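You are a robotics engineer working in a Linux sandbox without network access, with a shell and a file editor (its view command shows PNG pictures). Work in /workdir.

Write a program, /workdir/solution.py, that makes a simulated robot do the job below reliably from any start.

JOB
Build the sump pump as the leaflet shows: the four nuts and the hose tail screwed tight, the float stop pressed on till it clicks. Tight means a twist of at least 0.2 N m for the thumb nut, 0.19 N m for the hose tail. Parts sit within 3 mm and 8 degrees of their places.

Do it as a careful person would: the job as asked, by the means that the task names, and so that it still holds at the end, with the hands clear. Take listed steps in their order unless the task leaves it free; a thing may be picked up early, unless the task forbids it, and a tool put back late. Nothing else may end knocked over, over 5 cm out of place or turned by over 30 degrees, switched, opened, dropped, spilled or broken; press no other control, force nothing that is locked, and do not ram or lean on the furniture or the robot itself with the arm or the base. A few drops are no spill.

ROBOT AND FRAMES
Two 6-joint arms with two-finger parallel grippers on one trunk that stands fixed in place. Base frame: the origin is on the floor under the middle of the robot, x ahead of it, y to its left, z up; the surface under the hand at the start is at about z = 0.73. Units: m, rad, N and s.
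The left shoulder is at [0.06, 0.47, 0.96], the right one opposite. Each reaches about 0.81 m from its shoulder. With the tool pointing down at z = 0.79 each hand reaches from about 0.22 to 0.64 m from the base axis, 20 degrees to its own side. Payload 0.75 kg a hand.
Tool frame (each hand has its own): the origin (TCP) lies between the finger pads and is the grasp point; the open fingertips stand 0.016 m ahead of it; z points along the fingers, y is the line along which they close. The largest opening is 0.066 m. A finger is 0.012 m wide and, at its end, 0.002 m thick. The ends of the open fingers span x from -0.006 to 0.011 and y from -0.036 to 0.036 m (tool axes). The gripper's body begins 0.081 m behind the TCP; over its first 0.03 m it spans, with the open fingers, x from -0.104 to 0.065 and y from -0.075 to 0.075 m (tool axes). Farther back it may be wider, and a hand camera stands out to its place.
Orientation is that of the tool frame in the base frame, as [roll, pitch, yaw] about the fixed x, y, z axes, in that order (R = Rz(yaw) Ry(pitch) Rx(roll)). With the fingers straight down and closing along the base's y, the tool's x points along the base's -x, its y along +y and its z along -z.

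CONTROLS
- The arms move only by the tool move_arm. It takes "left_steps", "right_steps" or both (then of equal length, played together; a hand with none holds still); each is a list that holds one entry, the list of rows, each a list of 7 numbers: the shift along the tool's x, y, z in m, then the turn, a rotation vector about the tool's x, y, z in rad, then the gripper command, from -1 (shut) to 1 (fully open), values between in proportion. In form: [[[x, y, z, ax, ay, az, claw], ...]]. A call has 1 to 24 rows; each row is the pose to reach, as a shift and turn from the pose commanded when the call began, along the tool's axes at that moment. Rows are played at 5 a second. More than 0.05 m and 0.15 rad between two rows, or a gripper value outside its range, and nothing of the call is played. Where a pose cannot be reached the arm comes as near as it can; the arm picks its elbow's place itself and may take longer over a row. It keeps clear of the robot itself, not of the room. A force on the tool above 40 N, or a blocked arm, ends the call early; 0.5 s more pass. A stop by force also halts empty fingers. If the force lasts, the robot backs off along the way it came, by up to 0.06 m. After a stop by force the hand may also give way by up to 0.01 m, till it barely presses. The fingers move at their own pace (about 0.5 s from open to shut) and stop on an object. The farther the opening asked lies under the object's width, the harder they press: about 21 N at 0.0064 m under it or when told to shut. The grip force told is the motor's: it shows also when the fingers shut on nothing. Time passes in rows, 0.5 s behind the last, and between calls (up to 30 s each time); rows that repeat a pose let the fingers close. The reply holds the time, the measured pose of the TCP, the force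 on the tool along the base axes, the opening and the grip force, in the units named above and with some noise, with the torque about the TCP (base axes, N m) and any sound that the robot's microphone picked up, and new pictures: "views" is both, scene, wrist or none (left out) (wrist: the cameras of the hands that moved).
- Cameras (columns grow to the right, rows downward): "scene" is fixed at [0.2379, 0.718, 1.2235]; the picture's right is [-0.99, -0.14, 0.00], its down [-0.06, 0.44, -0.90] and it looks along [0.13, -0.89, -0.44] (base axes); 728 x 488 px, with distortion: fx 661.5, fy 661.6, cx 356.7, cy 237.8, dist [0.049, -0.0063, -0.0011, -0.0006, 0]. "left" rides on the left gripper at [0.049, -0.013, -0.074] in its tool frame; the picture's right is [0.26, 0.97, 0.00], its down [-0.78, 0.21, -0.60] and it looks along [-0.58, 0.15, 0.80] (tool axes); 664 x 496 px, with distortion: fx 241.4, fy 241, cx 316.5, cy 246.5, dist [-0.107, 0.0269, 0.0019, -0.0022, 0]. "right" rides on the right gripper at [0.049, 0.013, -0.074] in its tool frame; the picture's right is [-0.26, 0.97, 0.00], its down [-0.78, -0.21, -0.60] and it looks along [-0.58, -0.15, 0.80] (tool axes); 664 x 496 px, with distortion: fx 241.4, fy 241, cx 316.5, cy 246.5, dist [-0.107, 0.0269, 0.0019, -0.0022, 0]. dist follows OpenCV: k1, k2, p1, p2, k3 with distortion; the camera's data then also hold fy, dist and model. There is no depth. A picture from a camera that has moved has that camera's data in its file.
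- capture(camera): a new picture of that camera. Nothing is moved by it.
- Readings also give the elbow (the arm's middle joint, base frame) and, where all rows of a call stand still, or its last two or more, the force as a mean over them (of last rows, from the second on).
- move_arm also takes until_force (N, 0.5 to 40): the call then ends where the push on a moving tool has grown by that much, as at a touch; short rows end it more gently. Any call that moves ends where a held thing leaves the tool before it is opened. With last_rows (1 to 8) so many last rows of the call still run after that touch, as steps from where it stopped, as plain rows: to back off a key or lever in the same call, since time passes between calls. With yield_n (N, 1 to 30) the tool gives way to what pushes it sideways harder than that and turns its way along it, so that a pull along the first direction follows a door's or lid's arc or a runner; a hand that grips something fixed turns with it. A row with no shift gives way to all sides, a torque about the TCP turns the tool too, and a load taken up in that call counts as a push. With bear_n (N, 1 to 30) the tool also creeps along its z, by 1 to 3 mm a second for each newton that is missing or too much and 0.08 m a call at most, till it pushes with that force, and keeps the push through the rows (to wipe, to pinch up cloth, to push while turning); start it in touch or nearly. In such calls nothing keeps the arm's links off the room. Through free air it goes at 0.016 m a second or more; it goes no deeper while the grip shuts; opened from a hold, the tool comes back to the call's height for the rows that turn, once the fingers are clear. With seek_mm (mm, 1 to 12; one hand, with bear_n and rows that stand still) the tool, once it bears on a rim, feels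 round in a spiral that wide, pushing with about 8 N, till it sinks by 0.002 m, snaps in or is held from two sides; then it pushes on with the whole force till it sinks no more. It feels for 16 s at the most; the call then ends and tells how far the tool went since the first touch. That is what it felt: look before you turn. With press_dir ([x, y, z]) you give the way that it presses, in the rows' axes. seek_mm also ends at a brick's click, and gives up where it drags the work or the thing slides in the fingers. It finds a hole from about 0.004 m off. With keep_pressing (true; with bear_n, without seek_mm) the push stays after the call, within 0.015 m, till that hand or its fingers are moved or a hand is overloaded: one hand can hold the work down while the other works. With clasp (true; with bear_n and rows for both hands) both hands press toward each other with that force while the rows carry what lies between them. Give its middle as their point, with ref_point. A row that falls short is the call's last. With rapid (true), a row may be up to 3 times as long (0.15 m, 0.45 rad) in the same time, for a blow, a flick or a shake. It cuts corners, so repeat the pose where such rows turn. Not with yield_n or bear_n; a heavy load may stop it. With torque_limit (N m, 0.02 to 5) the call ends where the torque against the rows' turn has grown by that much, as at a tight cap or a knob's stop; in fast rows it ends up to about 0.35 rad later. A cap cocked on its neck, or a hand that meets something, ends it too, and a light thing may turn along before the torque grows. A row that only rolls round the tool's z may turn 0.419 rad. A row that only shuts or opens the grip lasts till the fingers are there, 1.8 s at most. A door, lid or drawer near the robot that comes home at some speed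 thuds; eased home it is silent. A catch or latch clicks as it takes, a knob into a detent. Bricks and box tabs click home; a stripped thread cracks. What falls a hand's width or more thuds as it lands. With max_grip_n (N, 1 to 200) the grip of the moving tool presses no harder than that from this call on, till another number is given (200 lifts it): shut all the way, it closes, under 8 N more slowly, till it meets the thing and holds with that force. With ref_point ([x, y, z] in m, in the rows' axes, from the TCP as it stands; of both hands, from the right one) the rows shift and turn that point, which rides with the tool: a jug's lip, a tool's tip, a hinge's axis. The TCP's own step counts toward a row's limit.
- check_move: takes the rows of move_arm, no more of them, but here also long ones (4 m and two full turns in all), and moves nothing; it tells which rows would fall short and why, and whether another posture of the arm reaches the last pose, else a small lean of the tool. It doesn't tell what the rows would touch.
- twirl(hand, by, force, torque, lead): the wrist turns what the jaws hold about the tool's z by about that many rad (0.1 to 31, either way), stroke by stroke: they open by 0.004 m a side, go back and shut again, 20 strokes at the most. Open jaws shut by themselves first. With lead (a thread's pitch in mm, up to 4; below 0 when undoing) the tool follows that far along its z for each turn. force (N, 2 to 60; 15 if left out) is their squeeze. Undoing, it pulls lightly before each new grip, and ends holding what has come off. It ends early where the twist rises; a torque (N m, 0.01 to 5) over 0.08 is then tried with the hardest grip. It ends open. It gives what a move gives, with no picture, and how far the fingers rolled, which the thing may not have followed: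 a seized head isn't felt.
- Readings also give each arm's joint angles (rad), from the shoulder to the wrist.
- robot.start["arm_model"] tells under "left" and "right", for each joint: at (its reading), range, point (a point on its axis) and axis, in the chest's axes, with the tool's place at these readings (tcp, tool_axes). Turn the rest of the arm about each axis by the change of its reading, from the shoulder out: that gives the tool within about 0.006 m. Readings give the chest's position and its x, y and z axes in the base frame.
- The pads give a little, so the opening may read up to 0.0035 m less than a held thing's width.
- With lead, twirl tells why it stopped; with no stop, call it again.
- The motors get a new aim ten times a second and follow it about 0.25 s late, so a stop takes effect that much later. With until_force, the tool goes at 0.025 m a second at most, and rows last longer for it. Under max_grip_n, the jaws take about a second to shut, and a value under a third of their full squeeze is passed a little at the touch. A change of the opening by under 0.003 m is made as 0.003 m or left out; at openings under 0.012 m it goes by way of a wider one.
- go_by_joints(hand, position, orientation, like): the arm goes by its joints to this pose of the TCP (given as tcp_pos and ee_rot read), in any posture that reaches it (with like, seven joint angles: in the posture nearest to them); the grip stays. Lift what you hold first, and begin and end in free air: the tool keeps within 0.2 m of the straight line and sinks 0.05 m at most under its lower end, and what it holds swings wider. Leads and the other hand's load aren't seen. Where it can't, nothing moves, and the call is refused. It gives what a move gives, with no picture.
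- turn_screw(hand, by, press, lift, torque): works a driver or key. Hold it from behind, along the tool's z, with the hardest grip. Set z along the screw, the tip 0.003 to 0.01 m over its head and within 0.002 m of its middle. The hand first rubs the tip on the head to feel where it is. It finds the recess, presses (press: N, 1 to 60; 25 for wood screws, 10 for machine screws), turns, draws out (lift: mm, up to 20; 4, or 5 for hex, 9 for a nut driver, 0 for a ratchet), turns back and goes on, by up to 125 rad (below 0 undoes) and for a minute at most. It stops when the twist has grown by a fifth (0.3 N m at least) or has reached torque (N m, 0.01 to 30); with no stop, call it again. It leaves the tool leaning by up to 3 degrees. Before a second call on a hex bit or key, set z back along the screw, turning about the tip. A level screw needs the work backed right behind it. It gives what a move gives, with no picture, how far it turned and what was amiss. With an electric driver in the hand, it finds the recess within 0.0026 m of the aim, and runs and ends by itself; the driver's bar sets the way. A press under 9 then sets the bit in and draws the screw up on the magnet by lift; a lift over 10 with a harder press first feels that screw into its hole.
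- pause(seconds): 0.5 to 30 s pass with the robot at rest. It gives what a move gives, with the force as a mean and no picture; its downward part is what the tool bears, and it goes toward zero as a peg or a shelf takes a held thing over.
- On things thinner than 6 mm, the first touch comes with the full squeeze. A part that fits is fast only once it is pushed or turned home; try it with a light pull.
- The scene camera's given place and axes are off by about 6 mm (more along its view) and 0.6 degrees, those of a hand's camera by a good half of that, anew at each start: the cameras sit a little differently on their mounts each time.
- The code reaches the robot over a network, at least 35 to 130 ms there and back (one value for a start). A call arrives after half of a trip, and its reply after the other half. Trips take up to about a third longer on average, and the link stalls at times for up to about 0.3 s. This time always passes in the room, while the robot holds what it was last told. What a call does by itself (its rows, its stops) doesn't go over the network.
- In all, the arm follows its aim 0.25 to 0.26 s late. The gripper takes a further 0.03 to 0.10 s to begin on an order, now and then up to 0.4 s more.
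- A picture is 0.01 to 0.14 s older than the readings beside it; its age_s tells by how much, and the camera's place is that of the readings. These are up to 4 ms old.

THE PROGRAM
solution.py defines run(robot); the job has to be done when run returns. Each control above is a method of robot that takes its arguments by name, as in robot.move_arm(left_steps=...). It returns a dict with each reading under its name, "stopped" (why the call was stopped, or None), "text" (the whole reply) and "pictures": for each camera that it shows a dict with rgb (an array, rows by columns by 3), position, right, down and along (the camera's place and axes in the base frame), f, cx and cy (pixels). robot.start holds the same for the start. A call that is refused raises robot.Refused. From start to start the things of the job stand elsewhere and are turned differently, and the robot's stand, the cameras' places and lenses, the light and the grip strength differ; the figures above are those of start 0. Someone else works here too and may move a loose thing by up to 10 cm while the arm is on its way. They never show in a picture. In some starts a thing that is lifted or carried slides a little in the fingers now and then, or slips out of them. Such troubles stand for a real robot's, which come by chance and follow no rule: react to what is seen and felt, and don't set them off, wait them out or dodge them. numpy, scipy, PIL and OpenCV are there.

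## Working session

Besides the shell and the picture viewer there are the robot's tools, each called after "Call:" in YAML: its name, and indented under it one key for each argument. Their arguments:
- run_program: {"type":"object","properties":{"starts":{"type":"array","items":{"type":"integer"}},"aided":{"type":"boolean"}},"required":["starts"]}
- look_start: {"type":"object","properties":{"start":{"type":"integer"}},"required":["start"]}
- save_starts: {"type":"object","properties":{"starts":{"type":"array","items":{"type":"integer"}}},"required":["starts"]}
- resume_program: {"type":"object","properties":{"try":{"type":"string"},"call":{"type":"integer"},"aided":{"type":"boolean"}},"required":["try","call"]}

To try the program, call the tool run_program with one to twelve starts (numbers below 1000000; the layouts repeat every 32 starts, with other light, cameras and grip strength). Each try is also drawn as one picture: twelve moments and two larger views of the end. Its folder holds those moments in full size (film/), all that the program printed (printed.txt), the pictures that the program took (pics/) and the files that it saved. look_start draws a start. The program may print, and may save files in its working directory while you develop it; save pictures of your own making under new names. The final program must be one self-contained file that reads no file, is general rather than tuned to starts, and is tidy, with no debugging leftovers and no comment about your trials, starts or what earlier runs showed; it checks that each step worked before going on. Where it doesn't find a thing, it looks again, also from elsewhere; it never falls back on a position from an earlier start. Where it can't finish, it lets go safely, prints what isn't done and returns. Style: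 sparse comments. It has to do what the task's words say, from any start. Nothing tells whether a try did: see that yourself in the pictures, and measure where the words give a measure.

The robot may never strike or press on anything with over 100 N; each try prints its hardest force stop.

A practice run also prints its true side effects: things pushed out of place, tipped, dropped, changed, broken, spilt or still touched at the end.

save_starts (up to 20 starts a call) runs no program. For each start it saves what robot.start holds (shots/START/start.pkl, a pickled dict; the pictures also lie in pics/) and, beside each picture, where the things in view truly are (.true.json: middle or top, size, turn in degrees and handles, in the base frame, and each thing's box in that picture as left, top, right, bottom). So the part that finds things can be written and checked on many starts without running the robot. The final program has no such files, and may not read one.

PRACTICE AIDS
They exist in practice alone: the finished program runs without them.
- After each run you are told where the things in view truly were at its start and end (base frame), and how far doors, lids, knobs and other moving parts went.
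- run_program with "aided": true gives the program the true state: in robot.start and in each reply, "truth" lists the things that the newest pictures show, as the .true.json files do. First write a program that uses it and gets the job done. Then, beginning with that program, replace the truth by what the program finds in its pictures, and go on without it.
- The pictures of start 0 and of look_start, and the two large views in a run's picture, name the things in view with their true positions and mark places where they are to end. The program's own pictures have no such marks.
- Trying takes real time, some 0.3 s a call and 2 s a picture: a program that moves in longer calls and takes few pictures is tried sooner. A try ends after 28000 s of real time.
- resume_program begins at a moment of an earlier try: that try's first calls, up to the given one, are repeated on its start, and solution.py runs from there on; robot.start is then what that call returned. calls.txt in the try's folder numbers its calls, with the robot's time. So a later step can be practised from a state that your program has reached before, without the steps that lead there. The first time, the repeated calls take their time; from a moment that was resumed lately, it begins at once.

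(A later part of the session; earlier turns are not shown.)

```bash
cd /workdir; cat src/g_find.py src/b_shape.py
```

```text
# ---------------------------------------------------------------- finding parts

SURE = 0.6
SLAB = Shape().block((0, 0), BOARD_HALF / MM - 3, -12, -1)
PITCH_XY = 0.002
GRID = np.stack(np.meshgrid(np.arange(0.12, 0.8, PITCH_XY), np.arange(-0.8, 0.56, PITCH_XY), [BOARD + 0.005],
                            indexing='ij'), -1)[:, :, 0]


def cells(P):
    """Where points lie in the grid."""
    return np.clip((P[:, :2] - GRID[0, 0, :2]) / PITCH_XY + 0.5, 0, np.subtract(GRID.shape[:2], 1)).astype(np.int32)


def worth(view, P):
    """How well a picture shows points: best from near and from straight above."""
    away = view.T[:3, 3] - P
    return view.sees(P) * unit(away)[:, 2] ** 3 / (away ** 2).sum(1)


class Map:
    """What several pictures show of the bench, seen from above: for each colour its share and its edges."""

    def __init__(self, views):
        P = GRID.reshape(-1, 3)
        self.layers, total = np.zeros((8, len(P), 4), np.float32), np.full(len(P), 1e-3, np.float32)
        for view in views:
            k = np.flatnonzero(np.linalg.norm(P - view.T[:3, 3], axis=1) < 2 * (view.T[2, 3] - BOARD))
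            uv, w = view.project(P[k]), worth(view, P[k]) ** 2
            x, y = ((view.project(P[k] + a * 1e-4) - uv) @ [1, 1j] for a in (X, Y))
            edge, paint = view.pick(view.field, uv), view.pick(view.paint, uv)
            normal = np.sqrt(edge).conj()
            turned = abs(edge) * np.exp(2j * np.arctan2((normal * y).real, (normal * x).real))
            total[k] += w
            for bit, layer in enumerate(self.layers):
                m = (paint >> bit) % 2 > 0
                layer[k[m]] += np.c_[w, w * abs(edge), w * turned.real, w * turned.imag][m]
        self.layers = (self.layers / total[:, None]).reshape(8, *GRID.shape[:2], 4)
        self.seen = total.reshape(GRID.shape[:2]) > 0.05

    def layer(self, paint):
        return sum(layer for bit, layer in enumerate(self.layers) if paint >> bit & 1)

    def board(self):
        """The pose of the wooden board."""
        wood = self.layer(WOOD)[..., 0] * self.seen - 0.5 * self.seen
        u, v = np.meshgrid(np.arange(-120, 121), np.arange(-230, 231), indexing='ij')
        options = []
        for yaw in np.arange(-10, 10.1, 0.7) * DEG:
            out = np.maximum(abs(u * np.cos(yaw) + v * np.sin(yaw)) - BOARD_HALF[0] / PITCH_XY,
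                             abs(v * np.cos(yaw) - u * np.sin(yaw)) - BOARD_HALF[1] / PITCH_XY) - 0.5
            kernel = np.clip(-out, -1, 1) * (abs(out) < 12)
            match = cv2.filter2D(wood, -1, kernel.astype(np.float32), borderType=cv2.BORDER_CONSTANT)
            x, y, _ = GRID.reshape(-1, 3)[match.argmax()]
            options.append((match.max(), pose(rot(Z * yaw), (x, y, BOARD))))
        return max(options, key=lambda o: o[0])[1]

    def spots(self, kind, allowed):
        """Where edges that border on a part's colour run every way, the likeliest place first."""
        r = int(min(kind.radius + 0.003, 0.04) / PITCH_XY)
        disc = cv2.getStructuringElement(cv2.MORPH_ELLIPSE, (2 * r + 1, 2 * r + 1)) / np.float32(np.pi * r * r)
        layer = cv2.GaussianBlur(self.layer(kind.paint) * allowed[..., None], (0, 0), 1 + r / 6)
        share, amount, c, s = cv2.split(cv2.filter2D(layer, -1, disc))
        cue = (amount - np.hypot(c, s)) * (1 if kind.round else share) * allowed
        peaks = (cue == ndimage.maximum_filter(cue, r + 3)) & (cue > max(0.002, 0.1 * cue.max()))
        return GRID[peaks][np.argsort(-cue[peaks])]


def sweep(views, kind, shape, T, reach, others, plane=(X, Y)):
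    """Slide a part along a plane to where it matches edges and colours best: its score, and its pose in each view.

    The first view leads; the others may disagree with it by some millimetres.
    """
    n = int(min(reach / 0.0016, 13))
    u = np.linspace(-reach, reach, 2 * n + 1)
    moves = np.stack(np.meshgrid(u, u), -1).reshape(-1, 2) @ plane
    middle, skin = apply(T, kind.shape.middle), kind.shape.skin()
    skin = apply(T, skin[::len(skin) // 24 + 1])
    scores = []
    for view in views:
        line = Outline(view, shape, T, others, np.clip(kind.radius / 0.005, 4, 12))
        field = view.pick(view.field, line.uv[:, None] + moves @ T[:3, :3] @ line.slope.transpose(0, 2, 1))
        edges = (line.weight * (line.normal @ [1, -1j]) ** 2 @ field).real
        slide = view.project(middle + moves) - view.project(middle)
        colours = view.pick(view.paint, view.project(skin[view.sees(skin, others)])[:, None] + slide) & kind.paint > 0
        scores.append(edges * (0.3 + colours.sum(0) / (len(colours) + 1)) - 0.15 * line.weight.sum())
    size = 2 * int(0.006 * n / reach) + 1
    total = scores[0] + sum(ndimage.maximum_filter(s.reshape(len(u), -1), size).ravel() for s in scores[1:])
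    near = abs(moves - moves[total.argmax()]).max(1) < 0.0061
    return total.max(), [shift(moves[np.where(near, s, -np.inf).argmax()]) @ T for s in scores]


def attitudes(kind, tipped):
    """The ways a part may be turned as it rests."""
    if not kind.round:
        return [rot(Z * a * DEG) for a in range(0, 90 if kind is MOTOR else 360, 6)]
    if not tipped:
        return [np.eye(3)]
    leans = (18, 8), (35, 12), (55, 12), (kind.lying / DEG, 24), (180, 1 - kind.two_way)
    return [rot(rot(Z * 2 * np.pi * k / n) @ X * tilt * DEG) for tilt, n in leans for k in range(n)]


def colour_share(view, kind, T, others):
    skin = apply(T, kind.shape.skin())
    match = view.pick(view.paint, view.project(skin[view.sees(skin, others)])) & kind.paint > 0
    return match.sum() / (len(match) + 1)


def resting(kind, R, point, floor):
    centre = kind.shape.middle if kind.round else 0 * Z
    return pose(R, [*(point - R @ centre)[:2], floor - (kind.shape.skin() @ R[2]).min()])


def landing(kind, T, bodies):
    """The pose in which a part comes to rest when it is let down onto bodies, at the lowest this one."""
    balls, height = skin_balls(kind.shape, T), 0.15
    while height > 0 and (room := clearance(balls + (0, 0, height, 0), bodies, 0.05)) > 0.0007:
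        height -= room
    return lifted(T, max(height, 0))


def on_foot(point, bodies):
    return any(shape is FOOT.shape and shape.distance(apply(inv(T), [[*point[:2], PLATE - 0.006]]))[0] < 0
               for shape, T in bodies)


def occluders(views, kind, point, bodies):
    """The bodies that may hide something of a part near a point."""
    def between(eye, shape, T):
        lo, hi = shape.bounds()
        c = apply(T, (lo + hi) / 2)
        u = np.clip((c - eye) @ (point - eye) / norm(point - eye) ** 2, 0, 1)
        return norm(eye + u * (point - eye) - c) < norm(hi - lo) / 2 + 1.2 * kind.radius + kind.height / 2
    return [body for body in bodies if any(between(v.T[:3, 3], *body) for v in views)]


def beyond(board, P):
    """How far points lie outside the board's outline."""
    return (abs(apply(inv(board), P)[..., :2]) - BOARD_HALF).max(-1)


def best_views(views, point, radius, number):
    around = point + 0.7 * radius * np.vstack([X, -X, Y, -Y])
    worths = np.array([worth(v, around).mean() for v in views])
    return [views[k] for k in np.argsort(-worths)[:number] if worths[k] > 0.12 * worths.max()]


class Match:
    """A part's pose as found: score is the mean support of its edges, gain how much of the pictures it explains."""

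    def __init__(self, kind, T, score, gain, racked):
        self.T, self.score, self.gain, self.racked = T, score, gain, racked
        self.middle = apply(T, kind.shape.middle)


def rests(kind, point, board, bodies, tipped):
    """The poses in which a part may rest near a point: on the board, on the table, across the edge or on the pump."""
    out, ways = beyond(board, point), attitudes(kind, tipped)
    if on_foot(point, bodies):
        poses = [resting(kind, R, point, PLATE) for R in ways]
        for d in 0.008 * np.array([0 * X] if len(ways) > 1 else [0 * X, X, Y, -X, -Y]):
            above = [shift(-d) @ landing(kind, shift(d) @ T, bodies) for T in poses[:len(ways)]]
            poses += [T for T in above if all(abs(T - S).max() > 0.003 for S in poses)]
        return poses
    if abs(out) > 0.6 * kind.radius + 0.01:
        return [resting(kind, R, point, TABLE if out > 0 else BOARD) for R in ways]
    outward = unit([beyond(board, point + 0.01 * a) - out for a in (X, Y, Z)])
    leaning = ways if kind.round else [rot(np.cross(Z, outward) * 9 * DEG) @ R for R in ways]
    return ([resting(kind, R, point, TABLE) for R in leaning]
            + [resting(kind, R, point, BOARD) for R in ways if not 0.1 < R[2, 2] < 0.999])


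def match(views, kind, point, board, bodies, reach, tipped=False, racked=False, guesses=()):
    """The pose near a point that explains the pictures best, or None."""
    views, out = best_views(views, point, kind.radius, 3), beyond(board, point)
    others = occluders(views, kind, point, bodies)
    alike = [apply(T, shape.middle) for shape, T in others if shape.paint & kind.paint & (RED | YELLOW)]
    starts = ([resting(kind, np.eye(3), point, BOARD + kind.rack[0])] if racked
              else rests(kind, point, board, others, tipped))
    shape, screens = kind.racked if racked else kind.shape, others + [(SLAB, board)] * int(out > 0)
    options = sorted((sweep(views, kind, shape, T, reach, screens) for T in [*starts, *guesses] if views),
                     key=lambda o: -o[0])
    shaky = tipped or (not kind.round and (abs(out) < kind.radius or on_foot(point, others)))
    best, lean = None, 0.1 if shaky else 0.015
    for _, poses in [o for o in options[:4] if o[0] > max(0.7 * options[0][0], 0)]:
        sigma = [0.002] * 3 + [lean, lean, 0.01 if kind.round else 0.1]
        spreads = (2.5, 1.5, 1) if kind.round else (6, 4, 2.5, 1.5, 1)
        fits = [fit(views[:1], shape, poses[0], sigma, spreads, None, screens)]
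        T = fits[0].T
        fits += [fit([v], shape, P @ inv(poses[0]) @ T, [0.002] * 3 + [0.02] * 3, spreads[-4:], None, screens)
                 for v, P in zip(views[1:], poses[1:])]
        count = sum(f.count + 1 for f in fits)
        score = sum(f.count * f.score * min(1, 0.4 + colour_share(v, kind, f.T, screens))
                    for f, v in zip(fits, views)) / count
        skin = apply(T, kind.shape.skin())
        afloat = skin[:, 2].min() > BOARD - 0.005 and beyond(board, skin.mean(0)) > 0.007
        sunk = ((beyond(board, skin) < -0.005) & (skin[:, 2] < BOARD - 0.007)).any()
        gain = count * (score - 0.3 - tipped * (0.02 if T[2, 2] > -0.5 else 0.06) - 0.1 * (afloat or sunk))
        new = Match(kind, T, score, gain, racked)
        if score > 0.3 and (best is None or gain > best.gain) and all(norm((new.middle - p)[:2]) > 0.012 for p in alike):
            best = new if clearance(skin_balls(kind.shape, T), others) > -0.006 else best
    return best


def find(views, chart, board, kind, number, bodies, racked, strayed=False):
    """Matches for parts of a kind that are not among the bodies, the best first; it stops at so many sure ones."""
    local = apply(inv(board), GRID)
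    allowed = (beyond(board, GRID) < (0.15 if strayed else 0.065)) & (local[..., 0] > -BOARD_HALF[0] - 0.062)
    allowed &= (local[..., 0] < BOARD_HALF[0] + 0.008) | (abs(local[..., 1]) > 0.25)
    tiled = chart.seen & (beyond(board, GRID) < 0.02)
    for shape, T in bodies:
        lo, hi = shape.bounds()
        near = np.linalg.norm(GRID - apply(T, (lo + hi) / 2), axis=-1) < norm(hi - lo) / 2 + 0.01
        for height in (0.014,) if strayed else (0, 0.008):
            allowed[near] &= shape.distance(apply(inv(T), GRID[near] + Z * height)) > 0.005
    found, reach = [], max(0.008 + 0.25 * kind.radius + 0.15 * kind.height, 0.02 * (kind in (SHAFT, SCREEN)))

    def apart(point, matches):
        return all(norm((point - m.middle)[:2]) > max(kind.radius, 0.014) for m in matches)

    def sure():
        return [m for m in found if m.score > SURE]

    def attempt(point, tipped=False):
        new = match(views, kind, point, board, bodies, reach, tipped, racked)
        options = sorted(found + [new] * bool(new), key=lambda m: -m.gain)
        found.clear()
        for m in options:
            if apart(m.middle, found):
                found.append(m)

    def tile(point):
        near = best_views(views, point, kind.radius, 2)
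        others, shape = occluders(near, kind, point, bodies), kind.racked if racked else kind.shape
        starts = ([resting(kind, np.eye(3), point, BOARD + kind.rack[0])] if racked
                  else rests(kind, point, board, others, False))
        return max((sweep(near, kind, shape, T, 0.019, others) for T in starts if near), key=lambda s: s[0],
                   default=(0, starts))

    points = []
    for spot in chart.spots(kind, allowed)[:3 * number + 5]:
        eye = max(views, key=lambda v: worth(v, spot[None])[0]).T[:3, 3]
        height = min(kind.height * 0.7, 0.05 if kind is SHAFT else 0.01)
        points.append(spot + (eye - spot) * height / (eye[2] - spot[2]))
        if len(sure()) < number and apart(points[-1], sure()):
            attempt(points[-1])
    points = [(point, rank < 2 * number + 2) for rank, point in enumerate(points)]
    if len(sure()) < number and kind.round:
        tiles = GRID[::16, ::16][(tiled & (allowed | strayed))[::16, ::16]]
        swept = [poses[0][:3, 3] for score, poses in sorted(map(tile, tiles), key=lambda t: -t[0]) if score > 0]
        for point in [p for p in swept if apart(p, sure())][:5]:
            if all(norm((point - p)[:2]) > 0.006 for p, _ in points):
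                attempt(point)
                points.append((point, True))
    for point, likely in points if kind.round and not racked else []:
        edgy = beyond(board, point) > -0.6 * kind.radius - 0.005 and not apart(point, found[:number])
        if edgy or (likely and len(sure()) < number and apart(point, sure())):
            attempt(point, tipped=True)
    return sorted(found, key=lambda m: -m.score)


def label_proof(view, T, bodies):
    """How much a picture speaks for the motor's blue label lying where this pose has it."""
    a, z = (g.ravel() for g in np.meshgrid(np.linspace(-125, -55, 12) * DEG, np.linspace(0.024, 0.047, 6)))
    normal = np.c_[np.cos(a), np.sin(a), 0 * a]
    P = apply(T, normal * 0.0292 + np.outer(z, Z))
    facing = (unit(view.T[:3, 3] - P) * (normal @ T[:3, :3].T)).sum(1)
    blue = view.pick(view.paint, view.project(P)) & BLUE > 0
    return (view.sees(P, bodies) * np.clip(2 * facing - 0.4, 0, 1)) @ (blue - 0.25)


# ---------------------------------------------------------------- shapes

class Shape:
    """A body made of upright tubes and blocks, with the edges that a camera can see of it. Built in mm."""

    def __init__(self):
        self.rings, self.walls, self.lines, self.tubes, self.blocks = [], [], [], [], []
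        self.middle, self.paint, self.cache = np.zeros(3), 0, {}

    def ring(self, r, z, at=(0, 0), w=1.0, cord=0.0):
        self.rings.append((*at, z, r, cord, w))
        return self

    def wall(self, r, z0, z1, at=(0, 0), w=1.0, r1=None):
        self.walls.append((*at, z0, r, z1, r if r1 is None else r1, w))
        return self

    def tube(self, r, z0, z1, bore=0.0, at=(0, 0)):
        self.tubes.append((*at, z0, z1, bore, r))
        return self

    def drum(self, r, z0, z1, bore=0.0, at=(0, 0), w=1.0, ends=(1, 1)):
        self.tube(r, z0, z1, bore, at).wall(r, z0, z1, at, w)
        for z, end in zip((z0, z1), ends):
            if end:
                self.ring(r, z, at, w * end)
                if bore:
                    self.ring(bore, z, at, w * end)
        return self

    def line(self, a, b, w=1.0):
        self.lines.append((*a, *b, w))
        return self

    def frame(self, at, half, z, w=1.0):
        c = [(at[0] + i * half[0], at[1] + j * half[1], z) for i, j in ((1, 1), (-1, 1), (-1, -1), (1, -1))]
        for k in range(4):
            self.line(c[k - 1], c[k], w)
        return self

    def block(self, at, half, z0, z1, yaw=0.0):
        self.blocks.append((*at, z0, z1, *half, yaw))
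        return self

    def points(self, spacing):
        """Points along all edges; those of a wall or a cord lie on its axis, with its radius beside them."""
        P, tangent, radius, weight = [], [], [], []

        def put(p, t, r, w):
            P.append(p)
            tangent.append(np.broadcast_to(t, p.shape))
            radius.append(np.broadcast_to(r, len(p)))
            weight.append(np.full(len(p), w))

        def spread(length):
            n = max(1, int(length / spacing + 0.37))
            return (np.arange(n) + 0.5) / n

        for x, y, z, r, cord, w in self.rings:
            a = 2 * np.pi * spread(max(2 * np.pi * r, 8 * spacing))
            c, s = np.cos(a), np.sin(a)
            put(np.c_[x + r * c, y + r * s, z + 0 * a], np.c_[-s, c, 0 * a], cord, w)
        for x, y, z0, r0, z1, r1, w in self.walls:
            u = spread(abs(z1 - z0) * 0.7)
            for side in (1, -1):
                put(np.c_[x + 0 * u, y + 0 * u, z0 + u * (z1 - z0)], (side * (r1 - r0), 0, z1 - z0),
                    side * (r0 + u * (r1 - r0)), w)
        for *ends, w in self.lines:
            a, b = np.array(ends[:3]), np.array(ends[3:])
            put(a + spread(norm(b - a))[:, None] * (b - a), b - a, 0, w)
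        P, tangent, radius, weight = map(np.concatenate, (P, tangent, radius, weight))
        return P * MM, unit(tangent), radius * MM, weight

    def outline(self, eye, spacing):
        grade = int(np.clip(round(2 * np.log2(spacing / MM)), -1, 5))
        if grade not in self.cache:
            self.cache[grade] = self.points(2 ** (grade / 2))
        P, tangent, radius, weight = self.cache[grade]
        P, tangent, weight = P.copy(), tangent.copy(), weight.copy()
        k = tangent[:, 2] == 0
        P[k] += unit(np.cross(tangent[k], eye - P[k])) * radius[k, None]
        k = ~k & (radius != 0)
        to_eye, r, t = eye - P[k], radius[k], tangent[k]
        flat = np.hypot(to_eye[:, 0], to_eye[:, 1]) + 1e-9
        flare = np.sign(r) * t[:, 0] / t[:, 2]
        c = (abs(r) + flare * to_eye[:, 2]) / flat
        a = heading(to_eye.T) + np.sign(r) * np.arccos(np.clip(c, -1, 1))
        out = np.c_[np.cos(a), np.sin(a), 0 * a]
        P[k] += out * abs(r)[:, None]
        tangent[k] = out * flare[:, None] + Z
        weight[k] *= (abs(c) < 0.97) * np.minimum(1, 1.4 * flat / np.linalg.norm(to_eye, axis=1))
        return P, tangent, weight

    def hides(self, eye, P, slack=0.25):
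        """Which of the points the body hides from the eye."""
        P = P / MM
        D = eye / MM - P
        D[abs(D) < 1e-6] = 1e-6
        hidden = np.zeros(len(P), bool)
        (px, py, pz), (dx, dy, dz) = P.T[:, :, None], D.T[:, :, None]

        def slab(p, d, lo, hi, t0=0.0, t1=1.0):
            a, b = (lo + slack - p) / d, (hi - slack - p) / d
            return np.maximum(np.minimum(a, b), t0), np.minimum(np.maximum(a, b), t1)

        if self.tubes:
            x, y, z0, z1, bore, r = np.array(self.tubes).T
            t0, t1 = slab(pz, dz, z0, z1)
            a, b, c = dx * dx + dy * dy, (px - x) * dx + (py - y) * dy, (px - x) ** 2 + (py - y) ** 2
            t = np.minimum(np.maximum(-b / a, t0), t1)
            far = np.maximum((a * t0 + 2 * b) * t0, (a * t1 + 2 * b) * t1) + c
            hidden |= ((t0 < t1) & ((a * t + 2 * b) * t + c < (r - slack) ** 2) & (far > (bore + slack) ** 2)).any(1)
        if self.blocks:
            x, y, z0, z1, ha, hb, yaw = np.array(self.blocks).T
            c, s = np.cos(yaw), np.sin(yaw)
            t0, t1 = slab(pz, dz, z0, z1)
            t0, t1 = slab((px - x) * c + (py - y) * s, dx * c + dy * s + 1e-9, -ha, ha, t0, t1)
            t0, t1 = slab((py - y) * c - (px - x) * s, dy * c - dx * s + 1e-9, -hb, hb, t0, t1)
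            hidden |= (t0 < t1).any(1)
        return hidden

    def distance(self, P):
        """How far each point lies outside the body."""
        px, py, pz = (P / MM).T[:, :, None]
        sides = []
        if self.tubes:
            x, y, z0, z1, bore, r = np.array(self.tubes).T
            rho = np.hypot(px - x, py - y)
            sides.append([np.maximum(rho - r, np.where(bore > 0, bore, -r) - rho), np.maximum(z0 - pz, pz - z1)])
        if self.blocks:
            x, y, z0, z1, ha, hb, yaw = np.array(self.blocks).T
            c, s = np.cos(yaw), np.sin(yaw)
            sides.append([abs((px - x) * c + (py - y) * s) - ha, abs((py - y) * c - (px - x) * s) - hb,
                          np.maximum(z0 - pz, pz - z1)])
        d = [np.linalg.norm(np.maximum(s, 0), axis=0) + np.minimum(np.max(s, 0), 0) for s in sides]
        return np.hstack(d).min(1) * MM

    def skin(self):
        """Points spread over the body's surface, some 6 mm apart."""
        if 'skin' not in self.cache:
            def span(a, b):
                return np.linspace(a, b, int(abs(b - a) / 7) + 2)
            P = [(x + u * np.cos(a), y + u * np.sin(a), z) for x, y, z0, z1, bore, r in self.tubes
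                 for z in span(z0, z1) for u in (span(bore, r) if z in (z0, z1) else [r])
                 for a in np.linspace(0, 2 * np.pi, int(u) + 6, endpoint=False)]
            P += [rot(Z * yaw) @ (u, v, z) + (x, y, 0) for x, y, z0, z1, ha, hb, yaw in self.blocks
                  for u in span(-ha, ha) for v in span(-hb, hb) for z in (z0, z1)]
            self.cache['skin'] = np.array(P) * MM
        return self.cache['skin']

    def bounds(self):
        if 'bounds' not in self.cache:
            ends = [((x - r, y - r, z0), (x + r, y + r, z1)) for x, y, z0, z1, _, r in self.tubes]
            for x, y, z0, z1, ha, hb, yaw in self.blocks:
                a, b, _ = abs(rot(Z * yaw)) @ (ha, hb, 0)
                ends.append(((x - a, y - b, z0), (x + a, y + b, z1)))
            self.cache['bounds'] = np.min(ends, (0, 1)) * MM, np.max(ends, (0, 1)) * MM
        return self.cache['bounds']


class Group:
    """Shapes that move as one, each with its pose in the group."""

    def __init__(self, members):
        self.members, self.middle = members, members[0][0].middle

    def outline(self, eye, spacing):
        lines = [(T, *shape.outline(apply(inv(T), eye), spacing)) for shape, T in self.members
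                 if shape.rings]
        return [np.concatenate(a) for a in zip(*[(apply(T, P), t @ T[:3, :3].T, w) for T, P, t, w in lines])]

    def hides(self, eye, P):
        return np.any([shape.hides(apply(inv(T), eye), apply(inv(T), P)) for shape, T in self.members], 0)


def clearance(balls, things, limit=0.03):
    """The least gap between balls (x, y, z, radius) and things (shape, pose), up to the limit."""
    for shape, T in things:
        P = apply(inv(T), balls[:, :3])
        lo, hi = shape.bounds()
        near = np.maximum(lo - P, P - hi).max(1) < balls[:, 3] + limit
        if near.any():
            limit = min(limit, (shape.distance(P[near]) - balls[near, 3]).min())
    return limit


def moved(T, balls):
    return np.c_[apply(T, balls[:, :3]), balls[:, 3]]


def skin_balls(shape, T):
    return np.c_[apply(T, shape.skin()), np.zeros(len(shape.skin()))]
```

```bash
cd /workdir; cat dev/xarm.py dev/full.py dev/ed.py dev/sum.py dev/lg.py dev/build.py; ls runs | tail -30
```

```text
exec(open('/workdir/dev/lib.py').read())
from rec import *
SH={'left':np.array([.06,.47,.96]),'right':np.array([.06,-.47,.96])}
def readT(r,n): return pose(Rotation.from_euler('xyz',r[n+'_ee_rot']).as_matrix(),r[n+'_tcp_pos'])
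def readq(r,n):
    q=np.array(r[n+'_joint angles'])[[0,1,3,4,5,6]]
    return q*([-1,1,1,-1,1,-1] if n=='left' else 1)
exec(open('/workdir/dev/hooks.py').read())
class FakeRobot:
    def __init__(s,start): s.start=start
def startviews(s):
    d=pickle.load(open(f'/workdir/shots/{s}/start.pkl','rb')); out=[]
    for n in SH:
        R=FakeRobot(d); R.capture=lambda camera:d; a=Arm(R,n); v=a.picture(); a.find_fingers(v); out.append(a.picture())
    return out
def packview(v):
    return dict(n=v.arm.name,number=v.number,T=v.T,reading=v.reading,width=v.width,mount=v.arm.mount,offsets=v.arm.offsets.copy())
def unpack(run,p):
    files=sorted(glob.glob(run+f"/pics/*_{p['n']}.png"),key=lambda a:int(a.split('/')[-1].split('_')[0]))
    path=files[p['number']]; v=View(loadpic(path),p['T']); v.path=path; v.width=p['width']; v.tool=p['T']@inv(p['mount'])
    v.free=finger_depth(v,v.tool,v.width); return v
def mosaic(views,z=.745,pitch=.001):
    xs=np.arange(.75,.18,-pitch); ys=np.arange(.48,-.72,-pitch); P=np.stack([*np.meshgrid(xs,ys,indexing='ij'),np.full((len(xs),len(ys)),z)],-1)
    out=np.zeros(P.shape[:2]+(3,),np.uint8); best=np.full(P.shape[:2],9.); cnt=np.zeros(P.shape[:2])
    for v in views:
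        uv=v.project(P).astype(np.float32); d=np.linalg.norm(P-v.T[:3,3],axis=-1); ok=v.shows(uv,10)&(apply(inv(v.T),P)[...,2]>0.03); c=d*d/(v.T[2,3]-z); m=ok&(c<best); best[m]=c[m]; out[m]=cv2.remap(v.rgb,uv,None,1)[m]; cnt+=ok&(c<.45)
    return out,best,cnt
exec(open('/workdir/dev/xarm.py').read())
import traceback
class Abort(BaseException): pass
LIMIT=dict(troubles=6,real=4200,until=None)
_ck=checkpoint; _N=[0]
def checkpoint(b,tag):
    _ck(b,tag)
    _N[0]+=tag.startswith('trouble')
    if _N[0]>=LIMIT['troubles'] or _time.time()-_T0>LIMIT['real'] or (LIMIT['until'] and tag.startswith(LIMIT['until'])): raise Abort(tag)
_run=run
def guarded(f):
    try: f()
    except Abort as e: log('ABORT',e); print('abort',e)
    except Exception: log(traceback.format_exc()); print(traceback.format_exc()[-300:])
def run(robot): guarded(lambda:_run(devrobot(robot)))
def resumed(path,prep=None):
    def run(robot):
        def f():
            b=restore(robot,glob.glob('/workdir/runs/'+path)[0])
            if prep: prep(b)
            global Fitter; F=Fitter; Fitter=lambda r:b
            try: _run(_ROBOT[0])
            finally: Fitter=F
        guarded(f)
    return run
START=int(os.getcwd().split('start')[-1]) if 'start' in os.getcwd() else -1
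def only(pred):
    m=Fitter.mount
    Fitter.mount=lambda s,seat: m(s,seat) if pred(s,seat) else None
def farnut(b,seat):
    d=lambda s:min(norm((b.site(s)[:3,3]-a.shoulder)[:2]) for a in b.arms)
    return seat.kind is NUT and d(seat)==max(d(s) for s in b.seats if s.kind is NUT)
def sub(f,a,b,n=1):
    f='/workdir/src/'+f if not f.startswith('/') else f
    s=open(f).read(); assert a in s,(f,a); assert n!=1 or s.count(a)==1,('ambiguous',f,a); open(f,'w').write(s.replace(a,b))
def between(f,a,b,new):
    f='/workdir/src/'+f; s=open(f).read(); i=s.index(a); j=s.index(b,i) if b else len(s); open(f,'w').write(s[:i]+new+s[j:])
import sys,glob,re
for run in sorted(glob.glob(f'/workdir/runs/{sys.argv[1]}*'),key=lambda r:int(r.split('start')[1])):
    out=[]; ev=[]; last=''
    try: L=open(run+'/log.txt').read().split('\n')
    except FileNotFoundError: continue
    for l in L:
        m=re.match(r'\[(\d+)\]\s+(.*)',l)
        if not m: 
            if 'Error' in l: out.append(l[:150])
            continue
        c,t=m.groups()
        if t.startswith('checkpoint') and 'trouble' not in t:
            w=t.split(); last=f'{w[1]}@{c} t{float(w[5]):.0f} real{w[7]} cpu{w[9]}'
            if ev: out.append(f"{w[1]}@{c}:"+','.join(ev))
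            ev=[]
        elif t.startswith('TROUBLE'): ev.append(f'T{c}({t[8:70]})')
        elif t.startswith('wiggle'): ev.append('w')
        elif t.startswith('PLAN') and 'relay take -' in t: ev.append('R')
        elif t.startswith('PLAN') and 'None' in t: ev.append('NOPLAN')
        elif t.startswith('TIGHT'): w=t.split(); ev.append(f'{w[3]}/{w[4]}/{float(w[5]):.1f}')
        elif t.startswith('CHECK') and 'False' in t: ev.append('chk')
        elif t.startswith('inspect failed'): ev.append(f'insp{c}')
        elif t.startswith('!!') and 'heard' not in t: ev.append(f'!{c}')
        elif t.startswith('!!'): ev.append(f"h{c}({t.split('heard')[1][1:14].strip()})")
        elif t.startswith('ABORT'): ev.append('ABORT')
    print(run.split('/')[-1],'last',last,'|',' '.join(out),'|',','.join(ev))
import sys,re,glob
run=glob.glob(f'/workdir/runs/{sys.argv[1]}')[0]; a,b=int(sys.argv[2]),int(sys.argv[3]); pat=sys.argv[4] if len(sys.argv)>4 else ''
for l in open(run+'/log.txt'):
    m=re.match(r'\[(\d+)\]\s+(.*)',l)
    if m and a<=int(m[1])<=b and 'checkpoint trouble' not in l and re.search(pat,m[2]):
        t=re.sub(r'\b(pump|thrust|ceramic|inlet|stud|thumb|check|hose|switch|the|casing(?= seal)) ','',m[2]); t=re.sub(r'(?<![\d.])0\.(\d)',r'.\1',t).replace('-0.,','0,').replace('-0.]','0]').replace('0.,','0,').replace(', ',',').replace('| err','e')
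        t=re.sub(r' yaw \S+','',t) if 'foot' in t else t
        print(m[1],t[:170])
import glob,re
s=''.join(open(f).read() for f in sorted(glob.glob('/workdir/src/*.py')))
s='\n'.join(l for l in s.split('\n') if not l.endswith('#D'))
open('/workdir/final.py','w').write(s); compile(s,'final','exec')
print(len(s.split('\n')),'lines;',sum(len(l)>120 for l in s.split('\n')),'too long')
040_start27
040_start31
040_start4
040_start5
040_start8
041_start34
041_start36
041_start37
041_start40
041_start43
041_start44
041_start45
041_start47
041_start55
041_start56
041_start59
041_start61
042_start45
043_start65
043_start69
043_start74
043_start76
043_start78
043_start79
043_start82
043_start84
043_start87
043_start88
043_start91
043_start94
```

```bash
cd /workdir; python3 dev/sum.py 043; cat dev/hooks.py; cat dev/seat.py
```

```text
043_start65 last 03casing@259 t412 real576 cpu45 | 02bush@220:w,w,w,T189(the thrust bush does not go in) | chk,chk,T315(the impeller fell off),NOPLAN,T315(no way was found to move the impeller),NOPLAN,T369(no way was found to move the impeller),NOPLAN,T423(no way was found to move the impeller),T487(the impeller is not where it was),T545(the impeller is not where it was),T601(the impeller is not where it was),ABORT
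043_start69 last 18stop@1273 t1869 real3144 cpu139 | 00shaft@94:w,w 02bush@206:T144(something is in the way of the fingers at the thrust bush),T155(something is in the way of the fingers at the thrust bush),T165(something is in the way of the fingers at the thrust bush) 08washer@428:w 11nut@615:5.50/45/-0.1 12nut@776:5.00/46/-0.5 13nut@884:5/40/-0.5 14nut@1005:5.00/33/0.0 15valve@1063:R 16tail@1179:R,5/20/-0.0 18stop@1273:h1268(snap) | 
043_start74 last 18stop@1331 t1978 real3339 cpu128 | 00shaft@129:w,w,T104(the ceramic shaft does not go in),w 01screen@181:w,w 06motor@391:w,w 07washer@442:w,w,T423(the stud washer does not go in) 08washer@478:w 11nut@665:w,5/42/-0.3 12nut@784:w,5/42/0.2 13nut@978:5.50/48/-0.3 14nut@1087:w,5/33/-0.1 15valve@1126:w,w 16tail@1241:R,5/21/-0.2 18stop@1331:h1326(snap) | 
043_start76 last 04impeller@486 t831 real1121 cpu121 | 02bush@374:R,T171(the thrust bush is not where it was),T181(the thrust bush is not where it was),T197(the thrust bush is not where it was),T213(the thrust bush is not where it was),T274(the thrust bush is not where it was),T342(the right arm cannot reach a pose) 03casing@445:R,w | T522(the casing seal does not sit right),T534(the casing seal is not seen in the fingers),ABORT
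043_start78 last 18stop@1400 t2147 real3506 cpu135 | 02bush@201:T169(the right arm cannot reach a pose),w 08washer@437:w 09washer@467:w 10washer@548:T485(the stud washer has to be aimed anew),T487(the stud washer has to be aimed anew),R,w,w,w 11nut@670:5/41/-0.6 12nut@789:5/41/-0.6 13nut@1027:5/110/-0.6 14nut@1148:!1042,T1042(the right arm: stopped in row 13 (right hand): the held thing ),5/31/-0.1 15valve@1209:R,w 16tail@1319:R,5/20/-0.3 18stop@1400:h1395(snap) | 
043_start79 last 18stop@1308 t1957 real3189 cpu145 | 02bush@193:w 03casing@254:R 04impeller@323:w,w,T293(the impeller does not go in) 06motor@423:!392,T392(the right arm: stopped in row 7 (right hand): the arm was bloc) 11nut@668:5/43/-0.4 12nut@784:5/41/-0.2 13nut@973:5/45/0.1 14nut@1090:5/31/-0.1 15valve@1130:w,w 16tail@1226:5/21/-0.2 18stop@1308:h1303(snap) | 
043_start82 last 18stop@1400 t2132 real3333 cpu163 | 01screen@121:w 04impeller@252:w 09washer@412:w 10washer@452:w,w 11nut@579:5/45/-0.4 12nut@703:w,5/41/-0.9 13nut@864:5/43/-0.3 14nut@986:5.00/34/-0.3 15valve@1206:NOPLAN,R,NOPLAN,T1018(no way was found to move the check valve),NOPLAN,T1022(no way was found to move the check valve),NOPLAN,T1026(no way was found to move the check valve),NOPLAN,T1030(no way was found to move the check valve),NOPLAN,T1034(no way was found to move the check valve),NOPLAN,T1083(no way was found to move the check valve),R 16tail@1305:T1231(the hose tail has to be aimed anew),5/20/-0.4 18stop@1400:h1396(snap) | 
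043_start84 last 18stop@1410 t2212 real3526 cpu178 | 00shaft@110:w 02bush@201:T163(the right arm cannot reach a pose),w,w,w 04impeller@318:T248(the impeller is not where it was),h269(thud; stoppe),T269(the right arm: stopped in row 8 (right hand): the held thing l) 05seal@362:T320(the casing seal is not where it was),w 06motor@435:R 07washer@486:h448(thud; stoppe),T448(the left arm: stopped in row 8 (left hand): the held thing lef) 08washer@516:w 09washer@584:R,w,w 10washer@630:T587(the stud washer is not where it was) 11nut@758:5/41/-0.6 12nut@917:R,5/42/-0.1 13nut@1081:5/43/-0.8 14nut@1185:5/31/0.2 16tail@1323:!1230,T1230(the left arm: stopped in row 9 (left hand): the held thing lef),5/20/-0.7 18stop@1410:h1406(snap) | 
043_start87 last 04impeller@343 t576 real821 cpu66 | 00shaft@131:w,w,T107(the ceramic shaft does not go in),w,w 01screen@168:w 03casing@287:R 04impeller@343:T293(the impeller is not where it was) | T381(the casing seal does not sit right),NOPLAN,T381(no way was found to move the casing seal),NOPLAN,T385(no way was found to move the casing seal),NOPLAN,T389(no way was found to move the casing seal),NOPLAN,T393(no way was found to move the casing seal),NOPLAN,T397(no way was found to move the casing seal),ABORT
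043_start88 last 04impeller@300 t494 real710 cpu69 | 02bush@221:NOPLAN,R,NOPLAN,T176(no way was found to move the thrust bush) 04impeller@300:T273(the right arm cannot reach a pose) | T332(the casing seal does not sit right),NOPLAN,T332(no way was found to move the casing seal),NOPLAN,T337(no way was found to move the casing seal),NOPLAN,T341(no way was found to move the casing seal),NOPLAN,T345(no way was found to move the casing seal),NOPLAN,T349(no way was found to move the casing seal),ABORT
043_start91 last 17float@1446 t2465 real3629 cpu325 | 00shaft@88:w 01screen@204:T105(the inlet screen is not where it was) 02bush@257:T218(the right arm cannot reach a pose),w,w,w,w,w 04impeller@347:w,w 07washer@469:w 08washer@500:w 10washer@557:w 11nut@714:T573(something is in the way of the fingers at the thumb nut),5/44/-0.8 12nut@871:R,w,5/41/-0.5 13nut@1001:5/41/-0.4 14nut@1108:5/30/0.2 15valve@1182:T1134(the check valve does not go in),R 16tail@1399:T1243(the hose tail is not where it was),5/20/0.6 | T1521(the float stop did not click),T1538(the float stop did not click),T1554(the float stop did not click),ABORT
043_start94 last 18stop@1205 t1909 real3073 cpu154 | 01screen@139:T95(the inlet screen is not where it was) 03casing@249:R 08washer@425:w,w 09washer@464:w 11nut@620:5.50/41/-0.0 12nut@738:5/41/-0.6 13nut@851:5/41/-0.4 14nut@949:5/30/0.5 15valve@1024:R,NOPLAN,T985(no way was found to move the check valve) 16tail@1114:5/20/-0.2 18stop@1205:h1200(snap) | 
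import time as _time
_LOG=[None]; _T0=_time.time()
def _fmt(x): return (np.array2string(x,precision=1,suppress_small=True,max_line_width=300,separator=',').replace(' ','') if isinstance(x,np.ndarray) else f'{x:.2f}' if isinstance(x,float) else str(x))
_ROBOT=[None]
def log(*a):
    r=_ROBOT[0]
    if r is None:
        if VERBOSE[0]: print(*map(_fmt,a))
        return
    if _LOG[0] is None: _LOG[0]=open('log.txt','w')
    print(f'[{r.calls}]',*map(_fmt,a),file=_LOG[0],flush=True)
VERBOSE=[True]
def note(arm,reply):
    ex=[l for l in reply['text'].split('\n') if not l.startswith(('left_','right_','chest','t:','left joints','right joints','left:','right:','stops so far')) and l.strip()]
    if ex or reply['stopped']: log('   !!',arm.name,'; '.join(ex)[:230])
def devrobot(robot):
    r=Rec(robot); _ROBOT[0]=r; return r
_SH=[0]
def shot(view,part,found,others=()):
    if _ROBOT[0] is None: return
    os.makedirs('fits',exist_ok=True); _SH[0]+=1
    with open('fits.pkl','ab') as f: pickle.dump(dict(call=_ROBOT[0].calls,kind=part.kind.name,P=found.T,score=found.score,**packview(view)),f)
    try: Image.fromarray(overlay(view,[(part.shape,found.T)],s=330,pad=25,others=others,gain=1.5)).save(f"fits/{_ROBOT[0].calls:04d}_{_SH[0]:03d}_{part.kind.name.split()[-1]}.jpg",quality=88)
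    except Exception as e: log('shot failed',e)
def show(part,m):
    def st(s): return '-' if s is None else f"{s.arm.name} {s.cost:.1f} at {_fmt(s.T[:3,3]*1e3)} grasp {angle((inv(s.T)@s.tool)[:3,2],-Z)/DEG:.0f} lean {angle(s.tool[:3,2],-Z)/DEG:.0f} w {s.width*1e3:.0f}"
    log('PLAN',part.kind.name,None if m is None else f"{m.cost:.1f} {'direct' if m.direct else 'relay'} take {st(m.take)} put {st(m.put)}")
KINDS={k.name:k for k in list(globals().values()) if isinstance(k,Kind)}
_SHARED={**{'S'+n:k.shape for n,k in KINDS.items()},**{'R'+n:k.racked for n,k in KINDS.items() if k.rack},**{'K'+n:k for n,k in KINDS.items()}}
_IDS={id(v):k for k,v in _SHARED.items()}
class _P(pickle.Pickler):
    def persistent_id(s,o):
        if id(o) in _IDS: return _IDS[id(o)]
        if isinstance(o,Rec): return 'robot'
        if isinstance(o,View): return 'view'
        if isinstance(o,type) and o.__name__ in globals() and globals()[o.__name__] is o and o.__module__ not in('builtins',) and not o.__module__.startswith(('numpy','scipy')): return 'C'+o.__name__
def checkpoint(b,tag):
    r=_ROBOT[0]
    if r is None: return
    log('checkpoint',tag,'call',r.calls,'t',b.arms[0].reply['t'] if b.arms[0].reply['t']>b.arms[1].reply['t'] else b.arms[1].reply['t'],'real',int(_time.time()-_T0),'cpu',int(_time.process_time()))
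    st={k:v for k,v in b.__dict__.items() if k!='troubles'}
    with open(f'ck_{tag}.pkl','wb') as f: _P(f).dump((r.calls,st))
    pickle.dump(TRUTH,open('truth.pkl','wb'))
def thaw(path,r=None,cls=None):
    class U(pickle.Unpickler):
        def persistent_load(s,p): return r if p=='robot' else None if p=='view' else _SHARED[p] if p in _SHARED else globals()[p[1:]]
    calls,st=U(open(path,'rb')).load(); cls=cls or Fitter; b=cls.__new__(cls); b.__dict__.update(st); b.troubles=(Trouble,)
    if r: r.calls=calls; b.troubles=(Trouble,r.Refused)
    return b
def restore(robot,path): return thaw(path,devrobot(robot))
TRUTH=[]
def truly(kind,T):
    r=_ROBOT[0]
    if r is None or not r.truth: return ''
    lo,hi=kind.shape.bounds(); m=apply(T,(lo+hi)/2); c=[t for t in (r.truth if kind is None else r.known.values()) if t['name']==('stop' if kind is STOP and t['name']=='stop' else kind.name)]
    c=[t for t in r.truth if t['name'] in (kind.name,'stop'*(kind is STOP))] or c
    if not c: return ''
    t=min(c,key=lambda t:norm(m-t['centre'])); d=(m-t['centre'])*1e3
    return f"| err {d[0]:.1f},{d[1]:.1f},{d[2]:.1f} tilt {angle(T[:3,2],Z)/DEG:.1f}/{t['tilt']}"+('' if kind.round else f" yaw {heading(T[:3,0])/DEG:.0f}/{t['yaw']}")
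PROBE=[()]
def probe(arm,q,half,opening,tight):
    for lim in PROBE[0] if tight else ():
        arm.clasp(opening); arm.play([q+np.r_[np.zeros(5),-half]],touching=True,rapid=True); arm.clasp(0)
        try: arm.play([q+np.r_[np.zeros(5),r] for r in np.linspace(-half,half,7)[1:]],touching=True,torque_limit=lim); hit=False
        except Trouble as e: hit=True
        log('PROBE',lim,hit,-arm.moment@arm.T[:3,2],'grip',arm.reply[arm.name+'_grip_force'],'roll',(arm.q[5]-q[5]+half)/DEG)
        if not hit: break
import sys,glob,re
# prints the insertion trace of one kind in all runs
kind=sys.argv[1]
for pat in sys.argv[2:]:
  for run in sorted(glob.glob(f'/workdir/runs/{pat}*')):
    try: L=open(run+'/log.txt').read().split('\n')
    except FileNotFoundError: continue
    cur=None; out=[]
    for l in L:
        m=re.match(r'\[(\d+)\]\s+(.*)',l)
        if not m: continue
        c,t=m.groups()
        if t.startswith('PLAN'):
            cur=kind in t[:22]
            if cur and 'take -' in t and 'direct' in t: w=re.search(r'put (\w).* grasp (\d+) lean (\d+)',t); out.append(f'\n  {c} {w[1]} g{w[2]} l{w[3]}')
        if not cur: continue
        v=re.findall(r'\[([^\]]*)\]',t)
        f=lambda s:','.join('%.0f'%float(x) if abs(float(x))>=10 else '%.1f'%float(x) for x in s.split(',')).replace('0.','.').replace('-.0','0')
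        if t.startswith('start'): out.append('S'+f(v[0]))
        elif t.startswith('lower'): out.append('|'+f(v[0]))
        elif t.startswith('wiggle'): out.append('W'+f(v[0]))
        elif t.startswith('left'): out.append('L'+f(v[0]))
        elif t.startswith('CHECK'): out.append('C'+('' if 'True' in t else '?')+f(v[0])+'/'+f(v[1]))
        elif t.startswith('TROUBLE'): out.append('T('+t[8:][-22:]+')')
    print(run.split('/')[-1],' '.join(out))
```

```bash
cd /workdir; python3 dev/lg.py 043_start82 986 1130 'PLAN|found|TROUBLE|inspect'; echo; python3 dev/lg.py 043_start88 90 200 'PLAN|found.*bush|TROUBLE|inspect'; echo;  python3 dev/lg.py 043_start94 949 1000 'PLAN|found|TROUBLE|inspect|see check'; echo; python3 dev/lg.py 043_start79 385 395
```

```text
991 inspect valve .75
991 found valve .75 [231.5,219.3,735.6] 104.63 True e -1.5,3.3,-1.4 tilt 104.6/99
991 PLAN valve None
995 inspect tail .71
995 found tail .71 [290.2,136.3,763.2] .07 True 
995 PLAN tail 14.5 relay take left .0 at [290.2,136.3,739.2] grasp 0 lean 0 w 41 put left .0 at [475.6,99.8,742.] grasp 0 lean 0 w 41
1006 PLAN tail 14.5 relay take - put left .0 at [475.6,99.8,742.] grasp 1 lean 1 w 41
1018 PLAN valve None
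1018 TROUBLE no way was found to move valve
1022 inspect valve .71
1022 found valve .71 [231.6,220,735.5] 105.06 True e -1.4,4.0,-1.5 tilt 105.1/99
1022 PLAN valve None
1022 TROUBLE no way was found to move valve
1026 inspect valve .74
1026 found valve .74 [231.9,219.5,735.4] 105.49 True e -1.1,3.5,-1.6 tilt 105.5/99
1026 PLAN valve None
1026 TROUBLE no way was found to move valve
1030 inspect valve .73
1030 found valve .73 [231.7,219.5,735.5] 105.54 True e -1.3,3.5,-1.5 tilt 105.5/99
1030 PLAN valve None
1030 TROUBLE no way was found to move valve
1034 inspect valve .74
1034 found valve .74 [231.8,219.6,735.6] 105.60 True e -1.2,3.6,-1.4 tilt 105.6/99
1034 PLAN valve None
1034 TROUBLE no way was found to move valve
1038 inspect valve .72
1044 inspect valve .74
1083 found valve .74 [231.6,219.7,735.] 104.93 True e -1.4,3.7,-2.0 tilt 104.9/99
1083 PLAN valve None
1083 TROUBLE no way was found to move valve
1088 inspect valve .74
1094 inspect valve .72

114 inspect screen .66
114 PLAN screen .9 direct take left .0 at [635.6,156.5,742.] grasp 24 lean 24 w 58 put left .3 at [474.4,16.1,754.8] grasp 24 lean 24 w 58
122 PLAN screen .2 direct take - put left .2 at [474.4,16.1,754.8] grasp 23 lean 23 w 57
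153 inspect bush .63
153 found bush .63 [350.3,-166.5,737.6] 90.89 True e -2.7,-.5,-.4 tilt 90.9/90
153 PLAN bush None
153 PLAN nut 14.7 relay take right .0 at [375.,-88.1,741.2] grasp 0 lean 0 w 26 put right .0 at [440.2,-148.8,742.] grasp 0 lean 0 w 26
164 PLAN nut 14.6 relay take - put right .0 at [440.2,-148.8,742.] grasp 0 lean 0 w 24
176 PLAN bush None
176 TROUBLE no way was found to move bush
180 inspect bush .65
180 found bush .65 [350.5,-166.5,737.8] 91.48 True e -2.5,-.5,-.2 tilt 91.5/90
180 PLAN bush 4.8 direct take right 2.0 at [355.,-166.6,737.9] grasp 48 lean 43 w 17 put right 1.6 at [474.4,16.2,771.8] grasp 48 lean 48 w 17
190 PLAN bush 1.3 direct take - put right 1.3 at [474.4,16.2,771.8] grasp 51 lean 51 w 16

954 inspect valve .77
954 found valve .77 [235.6,70.2,735.5] 103.86 True e 4.6,-.8,-1.5 tilt 103.9/99
954 PLAN valve 9.1 relay take right 1.2 at [252.,70.4,739.5] grasp 110 lean 6 w 10 put right .2 at [532.3,-406.7,751.7] grasp 110 lean 20 w 10
958 see valve .83 41 col .97 [1.2,-1.1,-.3] [.4,-.6,0] e 5.1,.5,-2.4 tilt 103.3/99
961 see valve .81 53 col .99 [-.7,-.3,.8] [.2,-1.7,0.] e 4.1,.8,-1.4 tilt 101.6/99
967 see valve .70 46 col .99 [-.4,0,-.7] [.9,-.4,0] e 4.1,1.1,-2.3 tilt 101.1/98
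967 PLAN valve 6.3 relay take - put right .2 at [532.3,-406.7,751.7] grasp 110 lean 20 w 9
971 see valve .76 47 col .87 [0,-.1,0] [-.1,-.3,0] e .1,-4.0,.7 tilt 89.9/88
981 see valve .59 41 col .93 [3.1,8.8,-1.6] [-1.4,1.1,0] e .5,-2.0,-.7 tilt 91.1/99
985 inspect valve .70
985 found valve .70 [541.3,-422.4,745.3] 99.42 True e .3,-2.4,-3.7 tilt 99.4/99
985 PLAN valve None
985 TROUBLE no way was found to move valve
989 inspect valve .74
989 found valve .74 [541.2,-422.1,748.2] 103.02 True e .2,-2.1,-.8 tilt 103.0/99
989 PLAN valve 4.1 direct take right 1.6 at [541.,-405.6,752.] grasp 48 lean 55 w 10 put right 1.3 at [399.5,-211.9,792.] grasp 48 lean 48 w 10
992 see valve .71 57 col .97 [-1.7,-.6,-3.8] [-.3,6.,0] e .7,1.8,.2 tilt 97.0/99
996 see valve .74 70 col .99 [.8,.1,-.2] [.1,-.3,0] e .6,1.8,.9 tilt 97.3/99

388 at [-1.2,1.4,-1.6]
389 grip 57.40 57.80 32.90
391 see motor .67 588 col .74 [-.4,-1.3,0] [-1.2,.3,0.] e -.5,-4.8,3.8 tilt 6.9/7 yaw 73/74.0
391 PLAN motor .6 direct take - put right .6 at [424.8,-109.2,796.9] grasp 23 lean 23 w 57
392 !! right stopped in row 7 (right hand): arm was blocked; commanded pose is now measured one
392 TROUBLE right arm: stopped in row 7 (right hand): arm was blocked; commanded pose is now measured one
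393 PLAN motor .7 direct take - put right .7 at [424.8,-109.2,796.9] grasp 23 lean 23 w 57
```

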